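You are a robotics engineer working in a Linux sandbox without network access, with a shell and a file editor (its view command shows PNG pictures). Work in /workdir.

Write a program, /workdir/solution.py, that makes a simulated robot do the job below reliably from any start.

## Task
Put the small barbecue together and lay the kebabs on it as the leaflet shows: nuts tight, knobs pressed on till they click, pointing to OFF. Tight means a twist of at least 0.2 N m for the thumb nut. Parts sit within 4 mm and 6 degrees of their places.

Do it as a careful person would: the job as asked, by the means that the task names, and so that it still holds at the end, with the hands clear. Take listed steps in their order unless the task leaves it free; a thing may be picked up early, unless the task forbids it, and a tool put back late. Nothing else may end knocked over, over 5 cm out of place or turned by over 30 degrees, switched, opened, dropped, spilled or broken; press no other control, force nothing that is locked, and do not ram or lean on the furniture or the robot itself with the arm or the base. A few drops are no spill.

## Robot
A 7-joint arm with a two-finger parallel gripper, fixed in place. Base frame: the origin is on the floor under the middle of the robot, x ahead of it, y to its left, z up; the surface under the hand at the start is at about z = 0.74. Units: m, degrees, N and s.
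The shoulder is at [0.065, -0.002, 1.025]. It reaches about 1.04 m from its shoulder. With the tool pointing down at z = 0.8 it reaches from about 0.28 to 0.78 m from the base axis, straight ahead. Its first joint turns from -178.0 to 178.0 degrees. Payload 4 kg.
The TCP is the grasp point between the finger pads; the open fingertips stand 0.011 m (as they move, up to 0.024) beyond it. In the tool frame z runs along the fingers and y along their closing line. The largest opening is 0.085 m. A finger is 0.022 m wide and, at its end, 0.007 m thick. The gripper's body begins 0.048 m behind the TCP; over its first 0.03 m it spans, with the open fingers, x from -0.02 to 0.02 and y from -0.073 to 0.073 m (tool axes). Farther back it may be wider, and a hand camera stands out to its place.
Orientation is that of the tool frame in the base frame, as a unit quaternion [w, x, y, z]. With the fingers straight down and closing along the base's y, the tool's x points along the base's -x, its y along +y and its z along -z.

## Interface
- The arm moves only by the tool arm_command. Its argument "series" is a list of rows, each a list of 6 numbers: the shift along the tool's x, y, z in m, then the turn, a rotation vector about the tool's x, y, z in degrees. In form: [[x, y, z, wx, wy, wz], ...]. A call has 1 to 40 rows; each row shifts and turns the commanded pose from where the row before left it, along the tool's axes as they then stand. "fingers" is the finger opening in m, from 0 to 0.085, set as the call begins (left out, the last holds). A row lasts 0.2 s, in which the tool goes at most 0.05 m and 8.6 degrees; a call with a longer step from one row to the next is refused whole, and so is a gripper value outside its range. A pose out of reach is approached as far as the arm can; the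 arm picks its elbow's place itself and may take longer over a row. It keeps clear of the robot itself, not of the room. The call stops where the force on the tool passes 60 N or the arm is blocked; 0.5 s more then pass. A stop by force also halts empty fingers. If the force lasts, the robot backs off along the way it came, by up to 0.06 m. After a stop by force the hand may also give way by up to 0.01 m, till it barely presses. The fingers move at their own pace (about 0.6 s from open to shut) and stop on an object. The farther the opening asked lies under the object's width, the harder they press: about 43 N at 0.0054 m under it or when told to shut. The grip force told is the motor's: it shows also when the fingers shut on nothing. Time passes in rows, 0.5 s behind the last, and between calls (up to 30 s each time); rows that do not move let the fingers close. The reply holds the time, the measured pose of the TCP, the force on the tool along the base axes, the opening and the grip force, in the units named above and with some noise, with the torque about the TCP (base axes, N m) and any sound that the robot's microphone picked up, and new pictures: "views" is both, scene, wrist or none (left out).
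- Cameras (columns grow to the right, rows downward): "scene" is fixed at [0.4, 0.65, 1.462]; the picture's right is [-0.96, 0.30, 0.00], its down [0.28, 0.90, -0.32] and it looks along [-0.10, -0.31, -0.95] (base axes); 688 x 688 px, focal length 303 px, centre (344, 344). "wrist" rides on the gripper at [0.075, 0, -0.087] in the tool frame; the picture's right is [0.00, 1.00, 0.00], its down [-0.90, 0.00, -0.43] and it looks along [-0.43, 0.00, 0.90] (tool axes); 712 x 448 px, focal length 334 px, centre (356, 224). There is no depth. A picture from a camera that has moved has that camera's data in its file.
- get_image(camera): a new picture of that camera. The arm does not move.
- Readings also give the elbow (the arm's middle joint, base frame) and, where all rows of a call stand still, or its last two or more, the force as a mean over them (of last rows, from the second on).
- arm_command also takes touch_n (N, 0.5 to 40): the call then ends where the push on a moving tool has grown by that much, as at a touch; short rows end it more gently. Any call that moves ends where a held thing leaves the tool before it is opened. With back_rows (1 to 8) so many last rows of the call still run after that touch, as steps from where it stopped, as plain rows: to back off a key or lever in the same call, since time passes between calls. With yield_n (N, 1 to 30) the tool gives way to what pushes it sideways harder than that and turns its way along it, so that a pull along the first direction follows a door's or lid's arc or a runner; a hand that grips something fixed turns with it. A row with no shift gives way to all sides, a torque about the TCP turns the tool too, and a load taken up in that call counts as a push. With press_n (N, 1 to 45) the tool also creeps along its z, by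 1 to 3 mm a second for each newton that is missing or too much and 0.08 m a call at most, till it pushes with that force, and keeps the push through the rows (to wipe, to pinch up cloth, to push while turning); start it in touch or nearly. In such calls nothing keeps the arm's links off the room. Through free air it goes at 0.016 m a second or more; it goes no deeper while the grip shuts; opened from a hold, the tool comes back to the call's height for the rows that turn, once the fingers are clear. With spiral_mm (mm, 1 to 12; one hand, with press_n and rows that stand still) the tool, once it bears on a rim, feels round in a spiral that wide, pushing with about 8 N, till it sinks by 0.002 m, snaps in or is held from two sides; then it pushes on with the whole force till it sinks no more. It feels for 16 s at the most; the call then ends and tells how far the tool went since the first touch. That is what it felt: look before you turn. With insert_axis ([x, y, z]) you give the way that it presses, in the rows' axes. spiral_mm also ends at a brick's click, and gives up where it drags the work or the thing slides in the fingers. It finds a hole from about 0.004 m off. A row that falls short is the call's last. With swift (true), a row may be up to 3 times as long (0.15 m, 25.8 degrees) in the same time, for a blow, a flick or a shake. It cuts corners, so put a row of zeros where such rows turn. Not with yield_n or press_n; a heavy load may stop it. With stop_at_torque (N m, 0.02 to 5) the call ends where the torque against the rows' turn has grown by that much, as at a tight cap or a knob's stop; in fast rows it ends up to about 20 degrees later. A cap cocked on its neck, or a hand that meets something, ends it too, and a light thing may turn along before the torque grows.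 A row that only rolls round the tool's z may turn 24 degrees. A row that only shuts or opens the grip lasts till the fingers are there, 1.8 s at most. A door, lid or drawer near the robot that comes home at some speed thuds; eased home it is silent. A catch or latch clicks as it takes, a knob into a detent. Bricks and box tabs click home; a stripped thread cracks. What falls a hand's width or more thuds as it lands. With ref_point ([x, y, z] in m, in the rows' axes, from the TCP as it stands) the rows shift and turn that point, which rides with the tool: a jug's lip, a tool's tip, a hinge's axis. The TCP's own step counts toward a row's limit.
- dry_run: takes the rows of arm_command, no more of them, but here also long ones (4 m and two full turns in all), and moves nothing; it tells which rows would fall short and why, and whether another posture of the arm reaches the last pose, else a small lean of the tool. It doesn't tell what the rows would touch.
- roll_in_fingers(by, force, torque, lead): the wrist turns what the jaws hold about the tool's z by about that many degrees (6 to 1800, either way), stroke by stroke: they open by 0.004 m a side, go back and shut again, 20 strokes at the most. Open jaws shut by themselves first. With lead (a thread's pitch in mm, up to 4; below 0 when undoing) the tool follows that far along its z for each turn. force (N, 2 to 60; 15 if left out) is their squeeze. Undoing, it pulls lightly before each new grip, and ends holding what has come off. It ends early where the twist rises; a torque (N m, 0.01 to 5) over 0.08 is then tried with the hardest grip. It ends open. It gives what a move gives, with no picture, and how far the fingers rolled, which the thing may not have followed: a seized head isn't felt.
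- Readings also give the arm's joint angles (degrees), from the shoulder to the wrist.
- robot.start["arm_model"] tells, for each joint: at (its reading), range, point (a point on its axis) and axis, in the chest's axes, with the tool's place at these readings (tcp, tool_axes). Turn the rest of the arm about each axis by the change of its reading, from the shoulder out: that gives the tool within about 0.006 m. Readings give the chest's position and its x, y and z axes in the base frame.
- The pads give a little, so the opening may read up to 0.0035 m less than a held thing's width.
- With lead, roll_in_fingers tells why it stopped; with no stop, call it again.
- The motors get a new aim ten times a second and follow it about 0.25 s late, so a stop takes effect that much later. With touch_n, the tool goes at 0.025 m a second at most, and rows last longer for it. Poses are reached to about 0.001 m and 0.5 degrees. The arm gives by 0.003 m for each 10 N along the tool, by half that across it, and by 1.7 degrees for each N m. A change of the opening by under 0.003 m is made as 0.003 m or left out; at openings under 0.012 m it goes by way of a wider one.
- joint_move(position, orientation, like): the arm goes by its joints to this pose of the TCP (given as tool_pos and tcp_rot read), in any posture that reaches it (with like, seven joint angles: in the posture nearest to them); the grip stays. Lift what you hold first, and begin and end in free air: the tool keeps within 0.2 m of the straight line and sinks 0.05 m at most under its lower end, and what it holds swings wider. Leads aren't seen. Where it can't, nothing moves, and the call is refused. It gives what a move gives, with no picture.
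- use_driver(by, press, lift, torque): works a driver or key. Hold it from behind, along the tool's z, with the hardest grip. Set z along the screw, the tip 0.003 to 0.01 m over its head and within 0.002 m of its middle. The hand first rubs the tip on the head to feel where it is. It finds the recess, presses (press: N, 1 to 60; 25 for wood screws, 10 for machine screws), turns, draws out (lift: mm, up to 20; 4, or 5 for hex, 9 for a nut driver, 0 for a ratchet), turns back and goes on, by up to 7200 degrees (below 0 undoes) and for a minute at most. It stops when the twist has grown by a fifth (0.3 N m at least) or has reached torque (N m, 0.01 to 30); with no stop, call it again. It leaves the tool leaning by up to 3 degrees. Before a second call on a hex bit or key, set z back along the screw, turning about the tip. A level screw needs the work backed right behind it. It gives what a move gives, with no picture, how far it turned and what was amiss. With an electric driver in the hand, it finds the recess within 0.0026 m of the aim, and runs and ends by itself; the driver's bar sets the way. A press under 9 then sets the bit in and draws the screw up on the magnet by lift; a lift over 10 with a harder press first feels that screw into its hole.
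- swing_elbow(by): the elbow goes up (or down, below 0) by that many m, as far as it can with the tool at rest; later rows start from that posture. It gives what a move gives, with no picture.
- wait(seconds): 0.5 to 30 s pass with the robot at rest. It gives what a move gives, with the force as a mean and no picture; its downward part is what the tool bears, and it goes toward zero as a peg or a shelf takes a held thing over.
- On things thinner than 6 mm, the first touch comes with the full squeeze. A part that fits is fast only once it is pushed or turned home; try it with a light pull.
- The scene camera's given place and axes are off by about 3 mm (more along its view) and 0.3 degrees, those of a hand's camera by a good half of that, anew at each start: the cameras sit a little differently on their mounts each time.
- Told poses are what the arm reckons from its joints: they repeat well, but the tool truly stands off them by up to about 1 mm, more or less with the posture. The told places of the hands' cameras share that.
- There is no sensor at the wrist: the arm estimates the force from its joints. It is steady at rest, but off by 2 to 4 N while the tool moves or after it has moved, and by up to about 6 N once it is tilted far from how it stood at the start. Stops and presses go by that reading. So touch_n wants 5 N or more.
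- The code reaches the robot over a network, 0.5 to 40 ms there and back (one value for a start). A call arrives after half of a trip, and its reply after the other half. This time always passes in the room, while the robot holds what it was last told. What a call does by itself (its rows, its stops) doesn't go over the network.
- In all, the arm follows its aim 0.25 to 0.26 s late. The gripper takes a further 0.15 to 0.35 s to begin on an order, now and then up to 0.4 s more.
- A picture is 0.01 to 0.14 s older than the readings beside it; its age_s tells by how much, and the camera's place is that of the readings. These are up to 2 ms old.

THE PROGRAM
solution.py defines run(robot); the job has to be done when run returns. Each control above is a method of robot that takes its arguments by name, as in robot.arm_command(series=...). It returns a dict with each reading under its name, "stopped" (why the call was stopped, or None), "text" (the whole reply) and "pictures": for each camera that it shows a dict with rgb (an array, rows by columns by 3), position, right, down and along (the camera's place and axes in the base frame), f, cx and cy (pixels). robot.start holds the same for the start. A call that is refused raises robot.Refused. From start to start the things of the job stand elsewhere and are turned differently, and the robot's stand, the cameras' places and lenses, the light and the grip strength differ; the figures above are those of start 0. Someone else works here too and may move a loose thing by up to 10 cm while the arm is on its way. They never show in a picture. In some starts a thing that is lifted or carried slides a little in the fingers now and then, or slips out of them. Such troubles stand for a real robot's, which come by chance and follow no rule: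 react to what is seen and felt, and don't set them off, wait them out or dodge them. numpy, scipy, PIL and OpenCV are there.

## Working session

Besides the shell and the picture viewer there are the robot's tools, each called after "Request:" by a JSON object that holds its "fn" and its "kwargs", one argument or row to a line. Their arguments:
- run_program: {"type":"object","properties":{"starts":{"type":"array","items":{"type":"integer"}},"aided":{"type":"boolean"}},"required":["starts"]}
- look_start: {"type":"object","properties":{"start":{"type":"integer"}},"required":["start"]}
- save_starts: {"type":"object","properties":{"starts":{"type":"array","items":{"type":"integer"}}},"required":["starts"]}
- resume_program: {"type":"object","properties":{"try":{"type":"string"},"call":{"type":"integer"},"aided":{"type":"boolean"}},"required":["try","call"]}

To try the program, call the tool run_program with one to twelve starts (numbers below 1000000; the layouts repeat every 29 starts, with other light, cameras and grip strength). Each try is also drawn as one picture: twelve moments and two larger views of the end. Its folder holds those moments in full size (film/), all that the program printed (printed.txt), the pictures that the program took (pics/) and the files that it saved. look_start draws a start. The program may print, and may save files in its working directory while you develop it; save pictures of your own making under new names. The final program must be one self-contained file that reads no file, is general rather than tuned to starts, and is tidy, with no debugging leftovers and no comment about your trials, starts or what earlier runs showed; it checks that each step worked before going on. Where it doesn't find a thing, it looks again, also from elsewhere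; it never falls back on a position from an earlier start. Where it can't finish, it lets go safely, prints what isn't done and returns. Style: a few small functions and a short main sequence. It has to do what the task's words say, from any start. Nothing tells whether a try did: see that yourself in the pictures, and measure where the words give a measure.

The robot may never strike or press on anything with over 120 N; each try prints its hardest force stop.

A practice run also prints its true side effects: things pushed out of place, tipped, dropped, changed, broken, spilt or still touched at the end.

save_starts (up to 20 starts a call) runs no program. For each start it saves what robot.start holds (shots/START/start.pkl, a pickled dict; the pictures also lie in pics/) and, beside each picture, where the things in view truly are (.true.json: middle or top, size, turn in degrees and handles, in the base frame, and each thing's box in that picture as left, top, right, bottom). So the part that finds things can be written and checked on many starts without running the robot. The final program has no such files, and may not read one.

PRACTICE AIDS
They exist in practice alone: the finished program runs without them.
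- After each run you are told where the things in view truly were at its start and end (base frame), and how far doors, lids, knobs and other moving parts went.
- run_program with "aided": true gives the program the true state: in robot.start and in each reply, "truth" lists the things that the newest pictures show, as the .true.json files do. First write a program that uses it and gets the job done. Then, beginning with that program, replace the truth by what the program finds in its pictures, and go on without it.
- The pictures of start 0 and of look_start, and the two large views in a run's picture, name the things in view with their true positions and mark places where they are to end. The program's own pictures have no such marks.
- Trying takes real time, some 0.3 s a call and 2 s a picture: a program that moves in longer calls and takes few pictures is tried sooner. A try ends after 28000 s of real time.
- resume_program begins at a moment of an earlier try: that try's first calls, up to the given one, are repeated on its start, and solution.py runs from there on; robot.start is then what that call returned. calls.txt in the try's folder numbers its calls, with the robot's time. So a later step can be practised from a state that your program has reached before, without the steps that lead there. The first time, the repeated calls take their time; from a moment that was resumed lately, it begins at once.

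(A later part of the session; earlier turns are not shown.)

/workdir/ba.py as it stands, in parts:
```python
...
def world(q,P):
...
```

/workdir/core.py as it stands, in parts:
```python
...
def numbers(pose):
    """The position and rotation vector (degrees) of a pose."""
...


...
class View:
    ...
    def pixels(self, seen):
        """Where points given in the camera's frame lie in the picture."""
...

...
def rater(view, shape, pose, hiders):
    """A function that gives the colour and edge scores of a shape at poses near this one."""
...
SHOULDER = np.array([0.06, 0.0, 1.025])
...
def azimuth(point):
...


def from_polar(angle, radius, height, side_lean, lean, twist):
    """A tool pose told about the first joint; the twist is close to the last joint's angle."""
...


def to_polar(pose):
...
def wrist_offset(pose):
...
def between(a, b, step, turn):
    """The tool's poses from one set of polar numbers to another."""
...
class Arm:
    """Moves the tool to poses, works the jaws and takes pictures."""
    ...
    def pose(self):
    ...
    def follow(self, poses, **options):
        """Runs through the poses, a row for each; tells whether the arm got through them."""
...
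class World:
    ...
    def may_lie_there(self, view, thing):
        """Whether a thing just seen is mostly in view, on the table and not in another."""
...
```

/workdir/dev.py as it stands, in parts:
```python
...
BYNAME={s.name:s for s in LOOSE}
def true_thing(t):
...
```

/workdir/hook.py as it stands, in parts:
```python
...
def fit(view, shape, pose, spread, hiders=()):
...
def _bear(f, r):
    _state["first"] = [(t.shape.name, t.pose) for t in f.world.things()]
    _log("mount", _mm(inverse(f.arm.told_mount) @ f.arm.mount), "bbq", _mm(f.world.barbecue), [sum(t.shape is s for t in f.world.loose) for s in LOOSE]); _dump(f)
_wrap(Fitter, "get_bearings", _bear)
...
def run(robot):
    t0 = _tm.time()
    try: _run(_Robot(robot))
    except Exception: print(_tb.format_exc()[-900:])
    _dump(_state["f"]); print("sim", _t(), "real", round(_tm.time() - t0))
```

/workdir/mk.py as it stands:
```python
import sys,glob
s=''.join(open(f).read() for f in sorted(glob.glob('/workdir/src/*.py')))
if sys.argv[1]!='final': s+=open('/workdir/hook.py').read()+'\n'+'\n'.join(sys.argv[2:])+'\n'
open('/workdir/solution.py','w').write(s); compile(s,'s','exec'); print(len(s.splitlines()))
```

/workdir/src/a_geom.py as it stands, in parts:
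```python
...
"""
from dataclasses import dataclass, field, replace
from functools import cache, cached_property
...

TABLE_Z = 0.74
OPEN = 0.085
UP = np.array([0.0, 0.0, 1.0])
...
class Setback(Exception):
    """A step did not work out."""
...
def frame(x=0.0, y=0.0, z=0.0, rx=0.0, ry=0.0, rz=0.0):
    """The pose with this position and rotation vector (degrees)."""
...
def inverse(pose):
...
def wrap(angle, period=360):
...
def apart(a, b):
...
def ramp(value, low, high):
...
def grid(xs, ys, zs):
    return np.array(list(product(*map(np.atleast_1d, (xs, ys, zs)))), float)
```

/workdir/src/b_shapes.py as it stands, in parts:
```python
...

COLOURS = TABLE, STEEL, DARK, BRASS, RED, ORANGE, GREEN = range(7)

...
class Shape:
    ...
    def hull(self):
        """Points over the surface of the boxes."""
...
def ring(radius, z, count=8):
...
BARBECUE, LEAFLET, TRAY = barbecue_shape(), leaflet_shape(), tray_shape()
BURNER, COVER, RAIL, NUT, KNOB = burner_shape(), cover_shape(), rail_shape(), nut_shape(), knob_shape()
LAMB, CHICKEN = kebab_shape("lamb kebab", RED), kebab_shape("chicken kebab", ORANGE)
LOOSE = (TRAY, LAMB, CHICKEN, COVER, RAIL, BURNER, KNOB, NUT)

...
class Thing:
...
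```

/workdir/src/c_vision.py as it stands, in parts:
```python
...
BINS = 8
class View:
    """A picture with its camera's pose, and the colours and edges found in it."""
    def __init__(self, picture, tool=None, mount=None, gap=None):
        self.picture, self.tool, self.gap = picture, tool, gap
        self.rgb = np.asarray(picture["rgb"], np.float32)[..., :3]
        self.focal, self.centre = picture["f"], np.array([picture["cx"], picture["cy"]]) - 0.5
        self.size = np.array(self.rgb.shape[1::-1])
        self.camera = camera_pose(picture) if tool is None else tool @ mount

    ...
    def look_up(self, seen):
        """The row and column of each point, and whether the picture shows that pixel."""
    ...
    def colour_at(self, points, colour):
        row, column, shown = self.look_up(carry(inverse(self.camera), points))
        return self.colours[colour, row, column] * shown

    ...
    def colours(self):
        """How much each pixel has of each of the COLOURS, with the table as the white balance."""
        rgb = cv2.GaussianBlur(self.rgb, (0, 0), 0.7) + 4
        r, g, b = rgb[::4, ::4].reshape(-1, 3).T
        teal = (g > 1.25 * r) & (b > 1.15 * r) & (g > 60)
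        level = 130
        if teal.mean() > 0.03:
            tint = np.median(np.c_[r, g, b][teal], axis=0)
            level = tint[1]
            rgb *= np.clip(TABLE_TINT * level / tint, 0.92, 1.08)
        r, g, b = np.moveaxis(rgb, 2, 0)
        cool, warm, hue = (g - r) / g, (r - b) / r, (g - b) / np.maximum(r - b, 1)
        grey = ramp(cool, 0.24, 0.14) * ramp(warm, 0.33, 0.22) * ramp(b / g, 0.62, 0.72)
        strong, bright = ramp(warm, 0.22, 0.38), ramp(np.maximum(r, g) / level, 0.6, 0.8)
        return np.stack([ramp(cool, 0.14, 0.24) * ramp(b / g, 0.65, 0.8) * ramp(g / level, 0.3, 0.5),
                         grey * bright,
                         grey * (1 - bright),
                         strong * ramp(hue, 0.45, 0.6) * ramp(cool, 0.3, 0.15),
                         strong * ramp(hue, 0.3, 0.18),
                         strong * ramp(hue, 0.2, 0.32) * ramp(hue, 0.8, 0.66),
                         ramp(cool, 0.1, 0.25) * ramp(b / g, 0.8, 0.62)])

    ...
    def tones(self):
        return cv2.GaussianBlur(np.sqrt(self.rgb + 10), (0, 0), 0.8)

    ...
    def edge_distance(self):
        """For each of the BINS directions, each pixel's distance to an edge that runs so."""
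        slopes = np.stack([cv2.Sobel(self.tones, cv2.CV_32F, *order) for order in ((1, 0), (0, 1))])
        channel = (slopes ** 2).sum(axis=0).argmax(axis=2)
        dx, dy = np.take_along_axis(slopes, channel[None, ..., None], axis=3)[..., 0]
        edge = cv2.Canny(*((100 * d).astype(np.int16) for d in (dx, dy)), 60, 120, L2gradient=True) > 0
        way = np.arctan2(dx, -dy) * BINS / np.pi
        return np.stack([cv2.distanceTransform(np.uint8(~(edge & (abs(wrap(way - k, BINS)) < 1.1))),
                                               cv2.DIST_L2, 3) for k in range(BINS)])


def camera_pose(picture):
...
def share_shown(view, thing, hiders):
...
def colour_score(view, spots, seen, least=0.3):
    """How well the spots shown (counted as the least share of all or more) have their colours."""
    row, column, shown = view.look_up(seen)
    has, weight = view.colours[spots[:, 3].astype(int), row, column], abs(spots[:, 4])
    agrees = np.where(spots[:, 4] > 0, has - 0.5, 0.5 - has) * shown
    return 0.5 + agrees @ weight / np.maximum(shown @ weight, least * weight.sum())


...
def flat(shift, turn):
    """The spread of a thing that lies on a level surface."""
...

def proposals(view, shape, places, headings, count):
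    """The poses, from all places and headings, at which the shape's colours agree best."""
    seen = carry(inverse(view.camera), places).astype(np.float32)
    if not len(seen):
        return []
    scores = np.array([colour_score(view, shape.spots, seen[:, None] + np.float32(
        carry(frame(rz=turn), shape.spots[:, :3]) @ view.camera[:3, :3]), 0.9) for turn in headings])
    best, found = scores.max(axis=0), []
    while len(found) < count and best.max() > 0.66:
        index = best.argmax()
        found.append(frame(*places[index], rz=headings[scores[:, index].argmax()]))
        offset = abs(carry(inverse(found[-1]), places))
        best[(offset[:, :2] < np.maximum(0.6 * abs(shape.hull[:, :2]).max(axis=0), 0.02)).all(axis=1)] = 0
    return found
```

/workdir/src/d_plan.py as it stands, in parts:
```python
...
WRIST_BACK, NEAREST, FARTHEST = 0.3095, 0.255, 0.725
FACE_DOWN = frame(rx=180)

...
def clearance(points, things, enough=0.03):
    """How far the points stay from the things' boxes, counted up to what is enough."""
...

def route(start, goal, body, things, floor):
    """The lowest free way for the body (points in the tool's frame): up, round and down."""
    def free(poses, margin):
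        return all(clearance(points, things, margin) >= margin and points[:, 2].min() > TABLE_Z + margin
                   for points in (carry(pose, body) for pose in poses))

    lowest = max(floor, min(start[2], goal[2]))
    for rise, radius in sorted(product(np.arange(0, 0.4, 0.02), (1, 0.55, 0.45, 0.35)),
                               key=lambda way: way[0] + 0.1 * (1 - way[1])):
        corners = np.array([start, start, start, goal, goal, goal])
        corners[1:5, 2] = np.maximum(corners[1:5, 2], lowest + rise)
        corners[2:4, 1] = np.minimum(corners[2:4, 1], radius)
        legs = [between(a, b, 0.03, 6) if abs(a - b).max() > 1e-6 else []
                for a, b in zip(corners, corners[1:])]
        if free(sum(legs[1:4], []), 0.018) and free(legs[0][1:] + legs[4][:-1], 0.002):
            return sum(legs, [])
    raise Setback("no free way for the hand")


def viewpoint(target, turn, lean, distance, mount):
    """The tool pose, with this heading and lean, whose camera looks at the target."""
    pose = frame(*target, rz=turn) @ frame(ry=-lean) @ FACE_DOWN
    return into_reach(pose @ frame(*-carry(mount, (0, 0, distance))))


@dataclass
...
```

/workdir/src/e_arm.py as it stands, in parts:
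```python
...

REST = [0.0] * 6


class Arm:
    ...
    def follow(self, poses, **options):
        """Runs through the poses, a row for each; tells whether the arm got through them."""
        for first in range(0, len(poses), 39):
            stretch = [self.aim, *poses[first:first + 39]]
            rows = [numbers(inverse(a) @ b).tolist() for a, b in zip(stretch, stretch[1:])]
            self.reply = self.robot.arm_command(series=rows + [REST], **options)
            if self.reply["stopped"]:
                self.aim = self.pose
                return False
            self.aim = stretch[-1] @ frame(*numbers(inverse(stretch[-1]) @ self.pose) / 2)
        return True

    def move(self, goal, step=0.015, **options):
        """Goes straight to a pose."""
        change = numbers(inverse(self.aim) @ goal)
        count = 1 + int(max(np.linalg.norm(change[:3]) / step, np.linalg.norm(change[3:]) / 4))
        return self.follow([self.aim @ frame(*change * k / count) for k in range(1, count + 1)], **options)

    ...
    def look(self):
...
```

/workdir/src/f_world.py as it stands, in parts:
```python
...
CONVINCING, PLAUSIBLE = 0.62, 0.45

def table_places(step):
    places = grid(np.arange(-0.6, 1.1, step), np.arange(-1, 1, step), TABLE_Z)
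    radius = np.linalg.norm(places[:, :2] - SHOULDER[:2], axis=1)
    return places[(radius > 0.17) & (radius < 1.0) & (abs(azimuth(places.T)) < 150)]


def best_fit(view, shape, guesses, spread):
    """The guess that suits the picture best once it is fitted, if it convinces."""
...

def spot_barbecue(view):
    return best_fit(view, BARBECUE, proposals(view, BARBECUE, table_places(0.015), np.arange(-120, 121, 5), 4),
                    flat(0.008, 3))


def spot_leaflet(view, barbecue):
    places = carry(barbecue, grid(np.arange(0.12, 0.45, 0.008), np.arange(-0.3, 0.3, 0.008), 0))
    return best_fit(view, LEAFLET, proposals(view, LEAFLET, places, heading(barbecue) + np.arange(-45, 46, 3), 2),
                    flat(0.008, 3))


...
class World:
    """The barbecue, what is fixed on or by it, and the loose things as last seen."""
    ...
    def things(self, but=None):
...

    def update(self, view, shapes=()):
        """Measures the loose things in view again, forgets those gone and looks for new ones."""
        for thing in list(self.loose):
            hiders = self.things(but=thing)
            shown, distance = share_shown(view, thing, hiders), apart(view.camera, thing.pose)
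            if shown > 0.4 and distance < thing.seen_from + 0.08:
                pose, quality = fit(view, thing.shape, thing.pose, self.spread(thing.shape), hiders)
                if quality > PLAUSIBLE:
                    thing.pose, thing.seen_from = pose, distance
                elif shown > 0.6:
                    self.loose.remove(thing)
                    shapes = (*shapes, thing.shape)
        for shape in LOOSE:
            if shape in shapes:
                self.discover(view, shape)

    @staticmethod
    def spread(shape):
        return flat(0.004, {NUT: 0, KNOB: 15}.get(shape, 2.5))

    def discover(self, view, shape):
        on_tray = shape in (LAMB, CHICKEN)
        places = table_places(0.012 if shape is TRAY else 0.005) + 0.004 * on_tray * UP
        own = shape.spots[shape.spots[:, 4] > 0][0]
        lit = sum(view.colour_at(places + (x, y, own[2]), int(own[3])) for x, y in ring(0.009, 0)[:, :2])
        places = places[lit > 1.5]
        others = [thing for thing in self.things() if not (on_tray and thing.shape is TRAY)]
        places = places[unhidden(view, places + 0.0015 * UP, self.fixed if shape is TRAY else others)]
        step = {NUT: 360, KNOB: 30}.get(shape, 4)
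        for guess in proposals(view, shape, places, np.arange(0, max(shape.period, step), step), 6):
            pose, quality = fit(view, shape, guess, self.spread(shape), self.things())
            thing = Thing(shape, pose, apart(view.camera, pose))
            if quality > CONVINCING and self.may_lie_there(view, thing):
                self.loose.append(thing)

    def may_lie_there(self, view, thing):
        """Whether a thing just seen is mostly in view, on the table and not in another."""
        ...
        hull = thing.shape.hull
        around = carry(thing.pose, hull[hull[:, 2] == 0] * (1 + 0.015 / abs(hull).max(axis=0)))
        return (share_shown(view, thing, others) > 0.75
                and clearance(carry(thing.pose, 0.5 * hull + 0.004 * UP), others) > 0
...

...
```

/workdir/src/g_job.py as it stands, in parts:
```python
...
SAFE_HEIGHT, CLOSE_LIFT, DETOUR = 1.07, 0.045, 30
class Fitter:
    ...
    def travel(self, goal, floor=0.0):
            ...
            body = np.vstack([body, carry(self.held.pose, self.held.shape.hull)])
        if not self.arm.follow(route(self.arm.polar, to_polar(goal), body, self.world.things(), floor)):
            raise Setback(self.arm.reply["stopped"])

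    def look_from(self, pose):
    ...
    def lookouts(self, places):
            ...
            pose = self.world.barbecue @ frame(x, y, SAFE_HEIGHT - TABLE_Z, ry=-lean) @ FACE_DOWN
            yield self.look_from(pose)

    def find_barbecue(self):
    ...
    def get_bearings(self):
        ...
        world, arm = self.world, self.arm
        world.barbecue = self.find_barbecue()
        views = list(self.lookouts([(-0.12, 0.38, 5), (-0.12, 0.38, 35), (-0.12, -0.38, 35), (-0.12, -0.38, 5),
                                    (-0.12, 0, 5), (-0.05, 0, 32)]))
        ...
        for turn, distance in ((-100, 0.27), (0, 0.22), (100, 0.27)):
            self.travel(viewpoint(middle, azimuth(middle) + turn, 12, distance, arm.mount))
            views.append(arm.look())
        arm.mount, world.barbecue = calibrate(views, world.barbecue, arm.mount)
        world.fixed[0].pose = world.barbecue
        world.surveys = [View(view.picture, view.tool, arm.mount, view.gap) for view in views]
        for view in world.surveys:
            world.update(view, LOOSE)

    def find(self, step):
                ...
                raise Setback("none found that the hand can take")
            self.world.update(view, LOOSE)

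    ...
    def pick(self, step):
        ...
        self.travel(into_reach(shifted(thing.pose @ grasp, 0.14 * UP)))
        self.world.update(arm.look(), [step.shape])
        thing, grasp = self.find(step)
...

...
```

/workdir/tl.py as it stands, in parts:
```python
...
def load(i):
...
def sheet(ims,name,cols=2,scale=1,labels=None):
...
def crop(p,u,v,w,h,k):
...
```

```bash
cd /workdir && cat > x1.py <<'E'
def run(robot):
    arm=Arm(robot)
    def say(n):
        r=arm.reply; ex=[l for l in r['text'].split('\n') if l.split(':')[0] not in _KEYS and 'joints allow' not in l]
        print(n,r['time'],'pol',to_polar(arm.pose).round(3).tolist(),r['joint angles'],ex[:3] if r['time'] else '',r['stopped'])
    def jm(pose,d=0):
        p=to_polar(pose); az=azimuth(wrist_offset(pose)+SHOULDER)
        try: arm.reply=robot.joint_move(position=pose[:3,3].tolist(),orientation=np.roll(Rotation.from_matrix(pose[:3,:3]).as_quat(),1).tolist(),like=[az+d,30,1.6*d,80,-.7*d,70,p[5]+.6*d])
        except robot.Refused as e: print('refused',e)
        arm.aim=arm.pose
    def rows(n,s): arm.reply=robot.arm_command(series=s); arm.aim=arm.pose; say(n)
    jm(from_polar(0,.6,1.08,0,0,0)); say('a')
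    rows('out',[[.015,0,0,0,0,0]]*8)
    rows('back',[[-.015,0,0,0,0,0]]*8)
    for az,r,z,tw in ((72,.5,.95,0),(72,.45,.92,60),(72,.6,.95,-70)):
        for d in (-12,-25,-40):
            jm(from_polar(az,r,z,0,0,tw),d); say(f'bias {d}')
    jm(from_polar(72,.5,.92,0,0,0),-25); say('b')
    arm.follow(between(arm.polar,np.array([104,.5,.92,0,0,0]),.03,6)); say('left')
    arm.follow(between(arm.polar,np.array([104,.5,.82,0,0,0]),.03,6)); say('down')
    arm.follow(between(arm.polar,np.array([120,.5,.82,0,0,0]),.03,6)); say('more')
    arm.follow(between(arm.polar,np.array([70,.5,.95,0,0,0]),.03,6)); say('back')
E
python3 mk.py dev "$(cat x1.py)"; (for i in $(seq 40); do ps -eo pid,rss,pcpu,cmd --sort=-rss | head -5 | cut -c1-150; sleep 4; done > /tmp/ps.txt 2>&1 &) 
```

```text
1324
```

Request:
{"fn": "run_program", "kwargs": {
  "starts": [0]
}}

```text
start 0: the program ran to its end; ended at 46 s after 17 calls; force stops 0; side effects: none; picture: runs/012_start0/film.png
truly, at the start (base frame, m): burner tube middle [0.206, 0.519, 0.75], turned 141.0 degrees; flame cover middle [0.164, 0.64, 0.754], turned -33.0 degrees; burner tube middle [0.072, 0.47, 0.75], turned -38.0 degrees; flame cover middle [0.327, 0.713, 0.754], turned -33.0 degrees; skewer rail middle [-0.057, 0.62, 0.755], turned -97.0 degrees; skewer rail middle [0.058, 0.577, 0.755], turned 56.0 degrees; lamb kebab middle [0.741, 0.135, 0.756], turned -32.0 degrees; lamb kebab middle [0.653, 0.19, 0.756], turned -32.0 degrees; chicken kebab middle [0.785, 0.107, 0.756], turned -32.0 degrees; chicken kebab middle [0.697, 0.162, 0.756], turned -32.0 degrees; gas knob middle [0.464, 0.139, 0.75], turned 65.0 degrees; gas knob middle [0.562, 0.192, 0.75], turned 38.0 degrees; thumb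 nut middle [0.17, 0.327, 0.748], turned 79.0 degrees; thumb nut middle [0.233, 0.275, 0.748], turned -122.0 degrees; thumb nut middle [0.654, 0.421, 0.748], turned -16.0 degrees
truly, at the end (base frame, m): burner tube middle [0.206, 0.519, 0.75], turned 141.0 degrees; flame cover middle [0.164, 0.64, 0.754], turned -33.0 degrees; burner tube middle [0.072, 0.47, 0.75], turned -38.0 degrees; flame cover middle [0.327, 0.713, 0.754], turned -33.0 degrees; skewer rail middle [-0.12, 0.627, 0.755], turned -98.0 degrees; skewer rail middle [0.058, 0.577, 0.755], turned 56.0 degrees; lamb kebab middle [0.741, 0.135, 0.756], turned -32.0 degrees; lamb kebab middle [0.653, 0.19, 0.756], turned -32.0 degrees; chicken kebab middle [0.785, 0.107, 0.756], turned -32.0 degrees; chicken kebab middle [0.697, 0.162, 0.756], turned -32.0 degrees; gas knob middle [0.464, 0.139, 0.75], turned 65.0 degrees; gas knob middle [0.562, 0.192, 0.75], turned 38.0 degrees; thumb nut middle [0.17, 0.327, 0.748], turned 79.0 degrees; thumb nut middle [0.233, 0.275, 0.748], turned -122.0 degrees; thumb nut middle [0.654, 0.421, 0.748], turned -16.0 degrees; leaflet middle [0.602, 0.64, 0.873], turned -28.0 degrees
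a 5.9 pol [0.01, 0.6, 1.08, -0.229, 0.115, -0.01] [3.9, 43.9, 13.1, 35.1, -9.0, 101.7, 3.7] [] None
out 7.2 pol [0.009, 0.639, 1.08, 0.114, -0.115, -0.124] [0.2, 58.5, 12.1, 3.6, -11.8, 117.9, 0.5] ['out of reach, approached as far as the arm can: row 3 (row 3: joint 4, 6 at its end (1 is at the shoulder); short by 0.007 m and 0.0 degrees)'] None
back 9.5 pol [0.022, 0.518, 1.08, 0.115, -0.229, -0.022] [6.6, 28.8, 12.6, 62.3, -6.2, 89.3, 4.5] [] None
bias -12 12.6 pol [72.025, 0.5, 0.95, 0.135, 0.185, -0.004] [59.8, 32.2, -19.7, 82.9, 11.1, 67.0, -9.0] [] None
bias -25 14.0 pol [71.989, 0.5, 0.95, -0.093, 0.067, 0.032] [51.2, 35.1, -35.0, 82.6, 20.8, 68.9, -16.9] [] None
bias -40 15.4 pol [71.953, 0.5, 0.95, -0.026, 0.16, 0.068] [42.8, 40.6, -52.6, 82.4, 32.7, 73.1, -26.2] [] None
bias -12 19.9 pol [71.963, 0.45, 0.921, -0.09, 0.24, 60.03] [55.6, 28.9, -24.1, 95.9, 13.6, 58.4, 47.8] [] None
bias -25 20.6 pol [71.963, 0.45, 0.92, -0.204, 0.252, 60.03] [55.6, 28.9, -24.1, 95.9, 13.6, 58.4, 47.8] [] None
bias -40 22.5 pol [72.032, 0.45, 0.92, -0.114, 0.012, 60.171] [40.0, 36.1, -51.0, 95.6, 31.0, 63.4, 32.2] [] None
bias -12 28.5 pol [71.963, 0.6, 0.95, 0.033, 0.254, -69.901] [68.1, 44.8, -8.5, 57.7, 6.0, 78.1, -73.3] [] None
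bias -25 30.2 pol [71.982, 0.6, 0.95, -0.037, 0.108, -69.919] [59.9, 47.2, -28.4, 57.4, 20.7, 79.8, -81.8] [] None
bias -40 31.6 pol [72.033, 0.6, 0.95, 0.071, 0.146, -69.971] [54.5, 50.6, -43.9, 57.2, 32.6, 82.9, -88.3] [] None
b 35.9 pol [71.967, 0.5, 0.92, 0.16, 0.025, -0.199] [51.5, 36.8, -33.9, 85.6, 21.6, 64.2, -17.9] [] None
left 38.6 pol [104.031, 0.499, 0.919, -0.231, 0.11, 0.26] [80.5, 38.5, -40.2, 85.7, 26.4, 65.6, -21.2] [] None
down 40.1 pol [104.053, 0.5, 0.819, -0.231, 0.11, 0.237] [83.1, 45.9, -35.0, 92.3, 31.7, 52.1, -25.7] [] None
more 41.9 pol [120.025, 0.5, 0.82, -0.271, 0.24, 0.073] [97.3, 47.2, -38.6, 92.0, 34.9, 53.6, -28.2] [] None
back 45.8 pol [69.78, 0.499, 0.949, 0.442, -0.167, 0.269] [49.8, 34.3, -32.8, 83.4, 18.8, 67.7, -15.1] [] None
```

```bash
sed -n 21,35p /tmp/ps.txt
```

```text
  PID   RSS %CPU CMD
    1 13328  0.2 /process_api --firecracker-init --addr 0.0.0.0:2024 --max-ws-buffer-size 32768 --block-local-connections --log-vsock-port 5002 --cont
 5261  3984  0.0 ps -eo pid,rss,pcpu,cmd --sort=-rss
  451  3584  0.0 bash /dev/fd/3
  PID   RSS %CPU CMD
    1 14788  0.2 /process_api --firecracker-init --addr 0.0.0.0:2024 --max-ws-buffer-size 32768 --block-local-connections --log-vsock-port 5002 --cont
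  PID   RSS %CPU CMD
    1 14224  0.2 /process_api --firecracker-init --addr 0.0.0.0:2024 --max-ws-buffer-size 32768 --block-local-connections --log-vsock-port 5002 --cont
```

```bash
cd /workdir && python3 - <<'E'
import re
def sub(f,a,b):
    s=open('src/'+f).read(); assert s.count(a)==1,(f,a,s.count(a)); open('src/'+f,'w').write(s.replace(a,b))
# lighter views
sub('c_vision.py','''        self.picture, self.tool, self.gap = picture, tool, gap
        self.rgb = np.asarray(picture["rgb"], np.float32)[..., :3]
''','''        self.rgb, self.tool, self.gap = np.asarray(picture["rgb"])[..., :3], tool, gap
''')
sub('c_vision.py','return self.colours[colour, row, column] * shown','return self.colours[colour, row, column] / 255 * shown')
sub('c_vision.py','''"""How much each pixel has of each of the COLOURS, with the table as the white balance."""
        rgb = cv2.GaussianBlur(self.rgb, (0, 0), 0.7) + 4''','''"""How much (0 to 255) each pixel has of each of the COLOURS, with the table as the white balance."""
        rgb = cv2.GaussianBlur(np.float32(self.rgb), (0, 0), 0.7) + 4''')
sub('c_vision.py','''        return np.stack([ramp(cool, 0.14, 0.24) * ramp(b / g, 0.65, 0.8) * ramp(g / level, 0.3, 0.5),
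                         grey * bright,
                         grey * (1 - bright),
                         strong * ramp(hue, 0.45, 0.6) * ramp(cool, 0.3, 0.15),
                         strong * ramp(hue, 0.3, 0.18),
                         strong * ramp(hue, 0.2, 0.32) * ramp(hue, 0.8, 0.66),
                         ramp(cool, 0.1, 0.25) * ramp(b / g, 0.8, 0.62)])''','''        return np.stack([np.uint8(255 * share) for share in (
            ramp(cool, 0.14, 0.24) * ramp(b / g, 0.65, 0.8) * ramp(g / level, 0.3, 0.5),
            grey * bright,
            grey * (1 - bright),
            strong * ramp(hue, 0.45, 0.6) * ramp(cool, 0.3, 0.15),
            strong * ramp(hue, 0.3, 0.18),
            strong * ramp(hue, 0.2, 0.32) * ramp(hue, 0.8, 0.66),
            ramp(cool, 0.1, 0.25) * ramp(b / g, 0.8, 0.62))])''')
sub('c_vision.py','np.sqrt(self.rgb + 10)','np.sqrt(np.float32(self.rgb) + 10)')
sub('c_vision.py','''        return np.stack([cv2.distanceTransform(np.uint8(~(edge & (abs(wrap(way - k, BINS)) < 1.1))),
                                               cv2.DIST_L2, 3) for k in range(BINS)])''','''        others = (np.uint8(~(edge & (abs(wrap(way - k, BINS)) < 1.1))) for k in range(BINS))
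        return np.stack([np.uint8(cv2.distanceTransform(mask, cv2.DIST_L2, 3).clip(0, 255)) for mask in others])''')
sub('c_vision.py','has, weight = view.colours[spots[:, 3].astype(int), row, column], abs(spots[:, 4])','has, weight = view.colours[spots[:, 3].astype(int), row, column] / 255, abs(spots[:, 4])')
s=open('src/c_vision.py').read(); a=s.index('def proposals'); b=s.index('    best, found = scores.max')
s=s[:a]+'''def proposals(view, shape, places, headings, count):
    """The poses, from all places and headings, at which the shape's colours agree best."""
    if not len(places):
        return []
    seen, scores = carry(inverse(view.camera), places)[:, None], np.zeros((len(headings), len(places)))
    few = slice(None, None, 1 + len(shape.spots) // 12)
    for row, turn in zip(scores, headings):
        spots = carry(frame(rz=turn), shape.spots[:, :3]) @ view.camera[:3, :3]
        likely = colour_score(view, shape.spots[few], seen + spots[few], 0.9) > 0.66
        row[likely] = colour_score(view, shape.spots, seen[likely] + spots, 0.9)
'''+s[b:]
open('src/c_vision.py','w').write(s)

s=open('src/f_world.py').read()
a=s.index('def spot_barbecue'); b=s.index('def spot_leaflet')
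s=s[:a]+'''def amid_table(view, places, radius):
    """The places that have bare table somewhere at this distance around them."""
    return places[sum(view.colour_at(places + offset, TABLE) for offset in ring(radius, 0, 12)) > 1.5]


def spot_barbecue(view):
    places = amid_table(view, table_places(0.015), 0.2)
    return best_fit(view, BARBECUE, proposals(view, BARBECUE, places, np.arange(-120, 121, 5), 4), flat(0.008, 3))


'''+s[b:]
a=s.index('    def update'); b=s.index('    @staticmethod')
s=s[:a]+'''    def lacks(self, shape):
        return sum(thing.shape is shape for thing in self.things()) < COUNTS[shape]

    def update(self, view):
        """Measures the loose things in view again, forgets those gone and looks for those lacking."""
        for thing in list(self.loose):
            hiders = self.things(but=thing)
            shown, distance = share_shown(view, thing, hiders), apart(view.camera, thing.pose)
            if shown > 0.4 and distance < thing.seen_from + 0.08:
                pose, quality = fit(view, thing.shape, thing.pose, self.spread(thing.shape), hiders)
                if quality > PLAUSIBLE:
                    thing.pose, thing.seen_from = pose, distance
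                elif shown > 0.6:
                    self.loose.remove(thing)
        for shape in filter(self.lacks, COUNTS):
            self.discover(view, shape)

'''+s[b:]
a=s.index('    def discover'); b=s.index('        others = [thing for thing in self.things() if not')
s=s[:a]+'''    def discover(self, view, shape):
        on_tray = shape in (LAMB, CHICKEN)
        places = table_places(0.012 if shape is TRAY else 0.005) + 0.004 * on_tray * UP
        places = places[view.look_up(carry(inverse(view.camera), places))[2]]
        own = shape.spots[shape.spots[:, 4] > 0][0]
        if shape is not TRAY:
            places = places[sum(view.colour_at(places + way, int(own[3])) for way in ring(0.009, own[2])) > 1.5]
        if not on_tray:
            places = amid_table(view, places, shape.hull[:, 1].max() + 0.02)
'''+s[b:]
open('src/f_world.py','w').write(s)
sub('b_shapes.py','LOOSE = (TRAY, LAMB, CHICKEN, COVER, RAIL, BURNER, KNOB, NUT)','COUNTS = {TRAY: 1, LAMB: 2, CHICKEN: 2, COVER: 2, RAIL: 2, BURNER: 2, KNOB: 2, NUT: 4}')
sub('a_geom.py','''def table_places''' if 0 else 'TABLE_Z = 0.74\n','cv2.setNumThreads(1)\n\nTABLE_Z = 0.74\n')
sub('f_world.py','def table_places(step):','@cache\ndef table_places(step):')
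sub('a_geom.py','''    return np.array(list(product(*map(np.atleast_1d, (xs, ys, zs)))), float)''','''    return np.stack(np.meshgrid(xs, ys, zs, indexing="ij"), axis=-1).reshape(-1, 3).astype(float)''')
# posture
s=open('src/d_plan.py').read(); a=s.index('def route'); b=s.index('def viewpoint')
s=s[:a]+'''def route(start, goal, body, things, floor):
    """The lowest free way for the body (points in the tool's frame), in two parts: up and round, then in.

    Turning the hand swings the elbow, so it is turned well away from the mast.
    """
    def free(poses, margin):
        return all(clearance(points, things, margin) >= margin and points[:, 2].min() > TABLE_Z + margin
                   for points in (carry(pose, body) for pose in poses))

    lowest = max(floor, min(start[2], goal[2]))
    for rise, radius in sorted(product(np.arange(0, 0.4, 0.02), (1, 0.55, 0.45, 0.35)),
                               key=lambda way: way[0] + 0.1 * (1 - way[1])):
        corners = np.array([start, start, start, goal, goal, goal])
        corners[1:5, 2] = np.maximum(corners[1:5, 2], lowest + rise)
        corners[2:4, 1] = np.minimum(corners[2:4, 1], radius)
        if abs(goal - start).max() > 25:
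            corners[2:4, 0] = np.minimum(corners[2:4, 0], CLEAR_OF_MAST)
        legs = [between(a, b, 0.03, 6) if abs(a - b).max() > 1e-6 else []
                for a, b in zip(corners, corners[1:])]
        if free(sum(legs[1:4], []), 0.022) and free(legs[0][1:] + legs[4][:-1], 0.002):
            return sum(legs[:3], []), sum(legs[3:], [])
    raise Setback("no free way for the hand")


'''+s[b:]
open('src/d_plan.py','w').write(s)
sub('d_plan.py','FACE_DOWN = frame(rx=180)','CLEAR_OF_MAST = 74                      # the elbow\'s azimuth that keeps it off the robot\'s camera mast\nFACE_DOWN = frame(rx=180)')
sub('e_arm.py','''            if self.reply["stopped"]:
                self.aim = self.pose''','''            if self.reply["stopped"] or "out of reach" in self.reply["text"]:
                self.aim = self.pose''')
sub('e_arm.py','''    def move(self, goal''','''    def place_elbow(self, goal):
        """Puts the elbow on top of the arm, or as far aside as keeps it off the mast at the goal."""
        here, there = (azimuth(wrist_offset(pose) + SHOULDER) for pose in (self.aim, goal))
        aside = min(0, CLEAR_OF_MAST - there)
        if abs(self.reply["joint angles"][0] - here - aside) > (10 if aside else 22):
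            like = np.array([here, 30, 0, 80, 0, 70, to_polar(self.aim)[5]]) + aside * ELBOW_SWING
            turn = np.roll(Rotation.from_matrix(self.aim[:3, :3]).as_quat(), 1)
            with suppress(self.robot.Refused):
                self.reply = self.robot.joint_move(position=self.aim[:3, 3].tolist(), orientation=turn.tolist(),
                                                   like=like.tolist())

    def move(self, goal''')
sub('e_arm.py','REST = [0.0] * 6','REST = [0.0] * 6\nELBOW_SWING = np.array([1, 0, 1.6, 0, -0.7, 0, 0.6])    # how the joints share a swing of the elbow')
sub('a_geom.py','from dataclasses','from contextlib import suppress\nfrom dataclasses')
sub('g_job.py','''        if not self.arm.follow(route(self.arm.polar, to_polar(goal), body, self.world.things(), floor)):
            raise Setback(self.arm.reply["stopped"])
''','''        outward, inward = route(self.arm.polar, to_polar(goal), body, self.world.things(), floor)
        if self.arm.follow(outward):
            self.arm.place_elbow(goal)
            if self.arm.follow(inward):
                return
        raise Setback(self.arm.reply["stopped"] or "the arm does not reach there")
''')
sub('g_job.py','''            yield self.look_from(pose)''','''            with suppress(Setback):
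                yield self.look_from(pose)''')
sub('g_job.py','''        world.barbecue = self.find_barbecue()
''','''        arm.rise(max(0.0, SAFE_HEIGHT - arm.pose[2, 3]))
        arm.place_elbow(arm.pose)
        world.barbecue = self.find_barbecue()
''')
sub('g_job.py','''            self.travel(viewpoint(middle, azimuth(middle) + turn, 12, distance, arm.mount))
            views.append(arm.look())
''','''            with suppress(Setback):
                self.travel(viewpoint(middle, azimuth(middle) + turn, 12, distance, arm.mount))
                views.append(arm.look())
''')
sub('g_job.py','''        world.surveys = [View(view.picture, view.tool, arm.mount, view.gap) for view in views]
        for view in world.surveys:
            world.update(view, LOOSE)
''','''        for view in views:
            view.camera = view.tool @ arm.mount
            world.update(view)
        world.surveys = views
''')
sub('g_job.py','self.world.update(view, LOOSE)','self.world.update(view)')
s=open('src/g_job.py').read().replace('arm.look(), [step.shape])','arm.look())'); open('src/g_job.py','w').write(s)
s=open('hook.py').read().replace('for s in LOOSE','for s in COUNTS').replace('"real", round(_tm.time() - t0))','"real", round(_tm.time() - t0), "cpu", round(_tm.process_time()), "MB", __import__("resource").getrusage(0).ru_maxrss >> 10)'); open('hook.py','w').write(s)
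s=open('dev.py').read().replace('for s in LOOSE','for s in COUNTS'); open('dev.py','w').write(s)
E
cat >> dev.py <<'E'
def pic(run,n,kind='wrist'):
    f=glob.glob(f'/workdir/runs/{run}/pics/{n:03d}_{kind}.png')[0]
    p=json.load(open(f[:-3]+'json')); p['rgb']=cv2.imread(f)[...,::-1].copy(); return p
def wrist_ids(run): return sorted(int(f.split('/')[-1][:3]) for f in glob.glob(f'/workdir/runs/{run}/pics/*_wrist.png'))
def state(run): return pickle.load(open(f'/workdir/runs/{run}/state.pkl','rb'))
E
cat runs/010_start11/pics/004_wrist.json; cat > t5.py <<'E'
from dev import *
import resource
for run in sys.argv[1:]:
    S=state(run); i=int(run.split('start')[1])%29; d,t=load(i); t0=time.time()
    told=inverse(Arm(types.SimpleNamespace(start=d)).told_mount)
    sb=spot_barbecue(View(pic(run,0,'scene'))); t1=time.time()
    V=[View(p,camera_pose(p)@told,S['mount'],.085) for p in (pic(run,n) for n in wrist_ids(run)[1:10])]
    w=World(); w.barbecue=S['barbecue']; w.fixed=[Thing(BARBECUE,w.barbecue),Thing(LEAFLET,S['fixed'][1][1])]
    o=[]
    for v in V: t2=time.time(); w.update(v); o.append((len(w.loose),round(time.time()-t2,1)))
    T=[true_thing(x) for x in t if x['name'] in BYNAME]
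    err=[min([apart(x.pose,y.pose) for y in w.loose if y.shape is x.shape]+[1]) for x in T]
    print(run,bool(sb),round(t1-t0,1),o,[(x.shape.name,round(e*1e3)) for x,e in zip(T,err) if e>.003],resource.getrusage(0).ru_maxrss>>10)
E
python3 t5.py 010_start{11,12,14,24,27}
```

```text
{"position": [0.466, 0.2253, 1.1642], "right": [0.1019, -0.9948, 0.0001], "down": [-0.9326, -0.0955, 0.3478], "along": [-0.3461, -0.0356, -0.9376], "f": 333.9, "cx": 356.0, "cy": 224.0, "age_s": 0.047}010_start11 True 0.4 [(4, 0.9), (8, 1.0), (14, 0.5), (16, 0.3), (16, 0.3), (17, 0.2), (17, 0.2), (16, 0.2), (16, 0.3)] [('burner tube', 4), ('thumb nut', 168)] 220
010_start12 True 0.4 [(5, 1.2), (9, 0.9), (16, 0.6), (17, 0.3), (17, 0.2), (17, 0.2), (17, 0.1), (17, 0.1), (17, 0.1)] [] 245
010_start14 True 0.5 [(4, 1.1), (9, 0.9), (16, 0.6), (17, 0.2), (17, 0.2), (17, 0.2), (17, 0.1), (17, 0.2), (17, 0.2)] [('chicken kebab', 3)] 250
010_start24 True 0.4 [(3, 1.2), (8, 1.0), (14, 0.8), (16, 0.6), (16, 0.4), (16, 0.5), (16, 0.2), (16, 0.2), (16, 0.2)] [('skewer rail', 140)] 250
010_start27 True 0.4 [(4, 1.2), (8, 0.9), (15, 0.6), (17, 0.3), (17, 0.2), (17, 0.2), (17, 0.2), (17, 0.1), (17, 0.1)] [('burner tube', 4)] 254
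```

```bash
cd /workdir && cat > t6.py <<'E'
from dev import *
out=[]
for run,name in (('010_start11','thumb nut'),('010_start24','skewer rail')):
    S=state(run); i=int(run.split('start')[1])%29; d,t=load(i)
    told=inverse(Arm(types.SimpleNamespace(start=d)).told_mount)
    V=[View(p,camera_pose(p)@told,S['mount'],.085) for p in (pic(run,n) for n in wrist_ids(run)[1:10])]
    w=World(); w.barbecue=S['barbecue']; w.fixed=[Thing(BARBECUE,w.barbecue),Thing(LEAFLET,S['fixed'][1][1])]
    for v in V: w.update(v)
    T=[true_thing(x) for x in t if x['name']==name]
    x=max(T,key=lambda x:min(apart(x.pose,y.pose) for y in w.loose if y.shape is x.shape)); print(numbers(inverse(w.barbecue)@x.pose))
    for k,v in enumerate(V):
        sh=share_shown(v,x,w.things())
        if sh>.3:
            p,q=fit(v,x.shape,x.pose,w.spread(x.shape),w.things()); print(run,k,round(sh,2),round(q,2),rater(v,x.shape,p,w.things())(p[None]).ravel().round(2),w.may_lie_there(v,Thing(x.shape,p)))
            u=v.pixels(carry(inverse(v.camera),x.pose[:3,3])); kk=4 if name[0]=='t' else 1
            out.append(crop(v.rgb,*u,360//kk,360//kk,kk))
sheet(out,'a',4)
E
python3 t6.py
```

```text
[-2.04823344e-01 -9.01718745e-03  3.87610881e-04  0.00000000e+00
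  0.00000000e+00 -3.87564580e+01]
010_start11 0 1.0 1.0 [1.   0.99] True
010_start11 1 1.0 0.99 [1.   0.99] True
010_start11 2 1.0 1.0 [1. 1.] True
010_start11 3 1.0 1.0 [1.   0.99] True
010_start11 4 1.0 1.0 [1.   0.99] True
010_start11 5 1.0 1.0 [1. 1.] True
010_start11 6 1.0 1.0 [1. 1.] True
010_start11 7 0.8 0.0 [0.36 1.  ] True
010_start11 8 0.8 1.0 [1. 1.] True
[-2.77272766e-02  5.10458178e-01  2.29872870e-04  0.00000000e+00
  0.00000000e+00 -2.05992595e+01]
010_start24 0 0.65 0.99 [1.   0.98] False
010_start24 1 0.72 0.97 [1.   0.95] False
```

View /workdir/v/a.png

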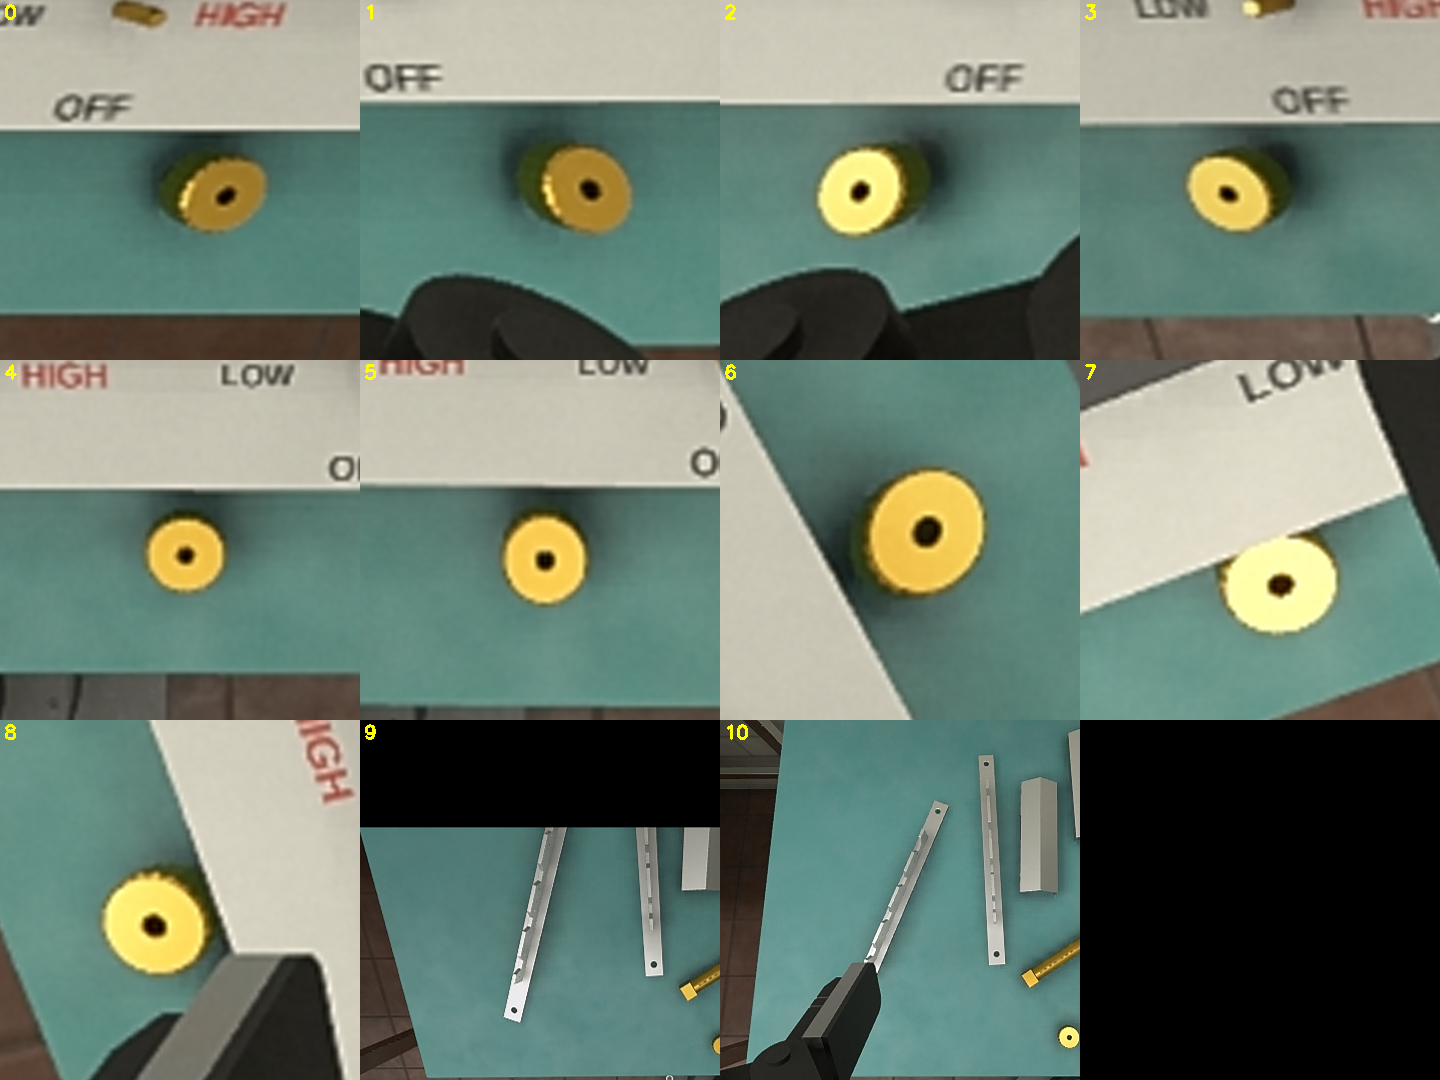

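```bash
cd /workdir && cat > ed.py <<'E'
def sub(f,a,b):
    f='/workdir/'+(f if f.endswith('hook.py') else 'src/'+f)
    s=open(f).read(); assert s.count(a)==1,(f,a,s.count(a)); open(f,'w').write(s.replace(a,b))
def cut(f,a,b,new):
    f='/workdir/src/'+f; s=open(f).read(); assert s.count(a)==1,(f,a,s.count(a)); i=s.index(a); j=s.index(b,i+1) if b else len(s); open(f,'w').write(s[:i]+new+s[j:])
E
python3 - <<'E'
from ed import *
sub('b_shapes.py','COLOURS = TABLE, STEEL, DARK, BRASS, RED, ORANGE, GREEN = range(7)','COLOURS = TABLE, STEEL, DARK, BRASS, RED, ORANGE, GREEN, GLARE = range(8)')
sub('c_vision.py','''            ramp(cool, 0.1, 0.25) * ramp(b / g, 0.8, 0.62))])''','''            ramp(cool, 0.1, 0.25) * ramp(b / g, 0.8, 0.62),
            ramp(np.float32(self.rgb[..., :2].min(axis=2)), 235, 250))])''')
sub('c_vision.py','''    agrees = np.where(spots[:, 4] > 0, has - 0.5, 0.5 - has) * shown''','''    may_have = np.maximum(has, view.colours[GLARE, row, column] / 255)
    agrees = np.where(spots[:, 4] > 0, may_have - 0.5, 0.5 - has) * shown''')
sub('f_world.py','share_shown(view, thing, others) > 0.75','share_shown(view, thing, others) > 0.62')
E
python3 t5.py 010_start{11,24}; python3 mk.py dev
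```

```text
010_start11 True 0.4 [(4, 0.9), (8, 1.0), (14, 0.5), (16, 0.3), (16, 0.3), (17, 0.2), (17, 0.2), (17, 0.2), (17, 0.2)] [('burner tube', 4)] 223
010_start24 True 0.4 [(4, 1.2), (9, 1.0), (15, 0.5), (17, 0.3), (17, 0.2), (17, 0.2), (17, 0.1), (17, 0.2), (17, 0.1)] [] 249
1348
```

Request:
{"fn": "run_program", "kwargs": {
  "starts": [1,10]
}}

```text
start 1: the program ran to its end; ended at 1403 s after 453 calls; force stops 0; side effects: sg knob1 is still touched; picture: runs/013_start1/film.png
truly, at the start (base frame, m): burner tube middle [0.175, 0.489, 0.75], turned -65.0 degrees; flame cover middle [0.346, 0.625, 0.754], turned -55.0 degrees; burner tube middle [0.26, 0.437, 0.75], turned -21.0 degrees; flame cover middle [0.412, 0.548, 0.754], turned -79.0 degrees; skewer rail middle [0.17, 0.639, 0.755], turned 37.0 degrees; skewer rail middle [0.168, 0.571, 0.755], turned 37.0 degrees; lamb kebab middle [0.675, -0.099, 0.756], turned -79.0 degrees; lamb kebab middle [0.654, 0.003, 0.756], turned -79.0 degrees; chicken kebab middle [0.685, -0.15, 0.756], turned -79.0 degrees; chicken kebab middle [0.664, -0.048, 0.756], turned -79.0 degrees; gas knob middle [0.543, 0.097, 0.75], turned -177.0 degrees; gas knob middle [0.343, 0.111, 0.75], turned -163.0 degrees; thumb nut middle [0.212, 0.323, 0.748], turned -157.0 degrees; thumb nut middle [0.646, 0.161, 0.748], turned 7.0 degrees; thumb nut middle [0.442, 0.059, 0.748], turned 156.0 degrees
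truly, at the end (base frame, m): flame cover middle [0.42, 0.351, 0.804], turned -55.0 degrees; flame cover middle [0.491, 0.25, 0.804], turned -55.0 degrees; skewer rail middle [0.38, 0.246, 0.84], turned 126.0 degrees; skewer rail middle [0.531, 0.353, 0.84], turned 125.0 degrees; lamb kebab middle [0.675, -0.099, 0.756], turned -79.0 degrees; lamb kebab middle [0.654, 0.003, 0.756], turned -79.0 degrees; chicken kebab middle [0.685, -0.15, 0.756], turned -79.0 degrees; chicken kebab middle [0.664, -0.048, 0.756], turned -79.0 degrees; gas knob middle [0.307, 0.271, 0.793], turned -55.0 degrees; gas knob middle [0.379, 0.169, 1.049], turned -54.0 degrees; thumb nut middle [0.459, 0.134, 0.837], turned 132.0 degrees; thumb nut middle [0.452, 0.466, 0.837], turned -160.0 degrees; thumb nut middle [0.3, 0.359, 0.837], turned 100.0 degrees; thumb nut middle [0.611, 0.241, 0.837], turned -152.0 degrees
gas knob, right: the knob does not click
gas knob, right: the knob does not click
gas knob, right: the knob does not click
gas knob, right: the knob does not click
gas knob, right: the knob does not click
gas knob, right: the knob does not click
gas knob, right: the knob does not click
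gas knob, right: the knob does not click
Stopped: the right gas knob could not be fitted. Not done: right gas knob, outer left lamb kebab, inner left lamb kebab, inner right chicken kebab, outer right chicken kebab
sim 1402.8 real 2252 cpu 39 MB 252

start 10: the program ran to its end; ended at 1471 s after 460 calls; force stops 0; side effects: sg knob0 is still touched; picture: runs/013_start10/film.png
truly, at the start (base frame, m): burner tube middle [0.387, 0.186, 0.75], turned 164.0 degrees; flame cover middle [0.701, 0.201, 0.754], turned -105.0 degrees; burner tube middle [0.505, 0.177, 0.75], turned -92.0 degrees; flame cover middle [0.735, 0.102, 0.754], turned -121.0 degrees; skewer rail middle [0.701, 0.407, 0.755], turned 178.0 degrees; skewer rail middle [0.679, 0.271, 0.755], turned 164.0 degrees; lamb kebab middle [0.406, -0.496, 0.756], turned -115.0 degrees; lamb kebab middle [0.45, -0.402, 0.756], turned -115.0 degrees; chicken kebab middle [0.384, -0.543, 0.756], turned -115.0 degrees; chicken kebab middle [0.428, -0.449, 0.756], turned -115.0 degrees; gas knob middle [0.325, -0.191, 0.75], turned -76.0 degrees; gas knob middle [0.327, -0.263, 0.75], turned -59.0 degrees; thumb nut middle [0.451, 0.13, 0.748], turned 160.0 degrees; thumb nut middle [0.355, -0.078, 0.748], turned 72.0 degrees; thumb nut middle [0.709, -0.164, 0.748], turned 47.0 degrees; thumb nut middle [0.557, -0.303, 0.748], turned 37.0 degrees
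truly, at the end (base frame, m): flame cover middle [0.545, -0.158, 0.804], turned -105.0 degrees; burner tube middle [0.576, -0.039, 0.776], turned -105.0 degrees; flame cover middle [0.576, -0.039, 0.804], turned -105.0 degrees; skewer rail middle [0.452, -0.053, 0.795], turned -105.0 degrees; skewer rail middle [0.65, -0.122, 0.84], turned -105.0 degrees; lamb kebab middle [0.406, -0.496, 0.756], turned -115.0 degrees; lamb kebab middle [0.45, -0.402, 0.756], turned -115.0 degrees; chicken kebab middle [0.384, -0.543, 0.756], turned -115.0 degrees; chicken kebab middle [0.428, -0.449, 0.756], turned -115.0 degrees; gas knob middle [0.445, -0.003, 1.049], turned -105.0 degrees; gas knob middle [0.327, -0.263, 0.75], turned -59.0 degrees; thumb nut middle [0.615, -0.256, 0.837], turned 73.0 degrees; thumb nut middle [0.685, 0.011, 0.837], turned 123.0 degrees; thumb nut middle [0.506, 0.059, 0.837], turned 60.0 degrees; thumb nut middle [0.436, -0.208, 0.837], turned 82.0 degrees
skewer rail, front: it does not go into its seat
skewer rail, front: it does not go into its seat
skewer rail, front: it does not go into its seat
skewer rail, front: it does not go into its seat
thumb nut, front left: it does not go into its seat
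thumb nut, front left: it does not go into its seat
thumb nut, front left: it does not go into its seat
gas knob, left: the knob does not click
gas knob, left: the knob does not click
gas knob, left: the knob does not click
gas knob, left: the knob does not click
gas knob, left: the knob does not click
gas knob, left: the knob does not click
gas knob, left: the knob does not click
gas knob, left: the knob does not click
Stopped: the left gas knob could not be fitted. Not done: left gas knob, right gas knob, outer left lamb kebab, inner left lamb kebab, inner right chicken kebab, outer right chicken kebab
sim 1471.0 real 2436 cpu 40 MB 248
```

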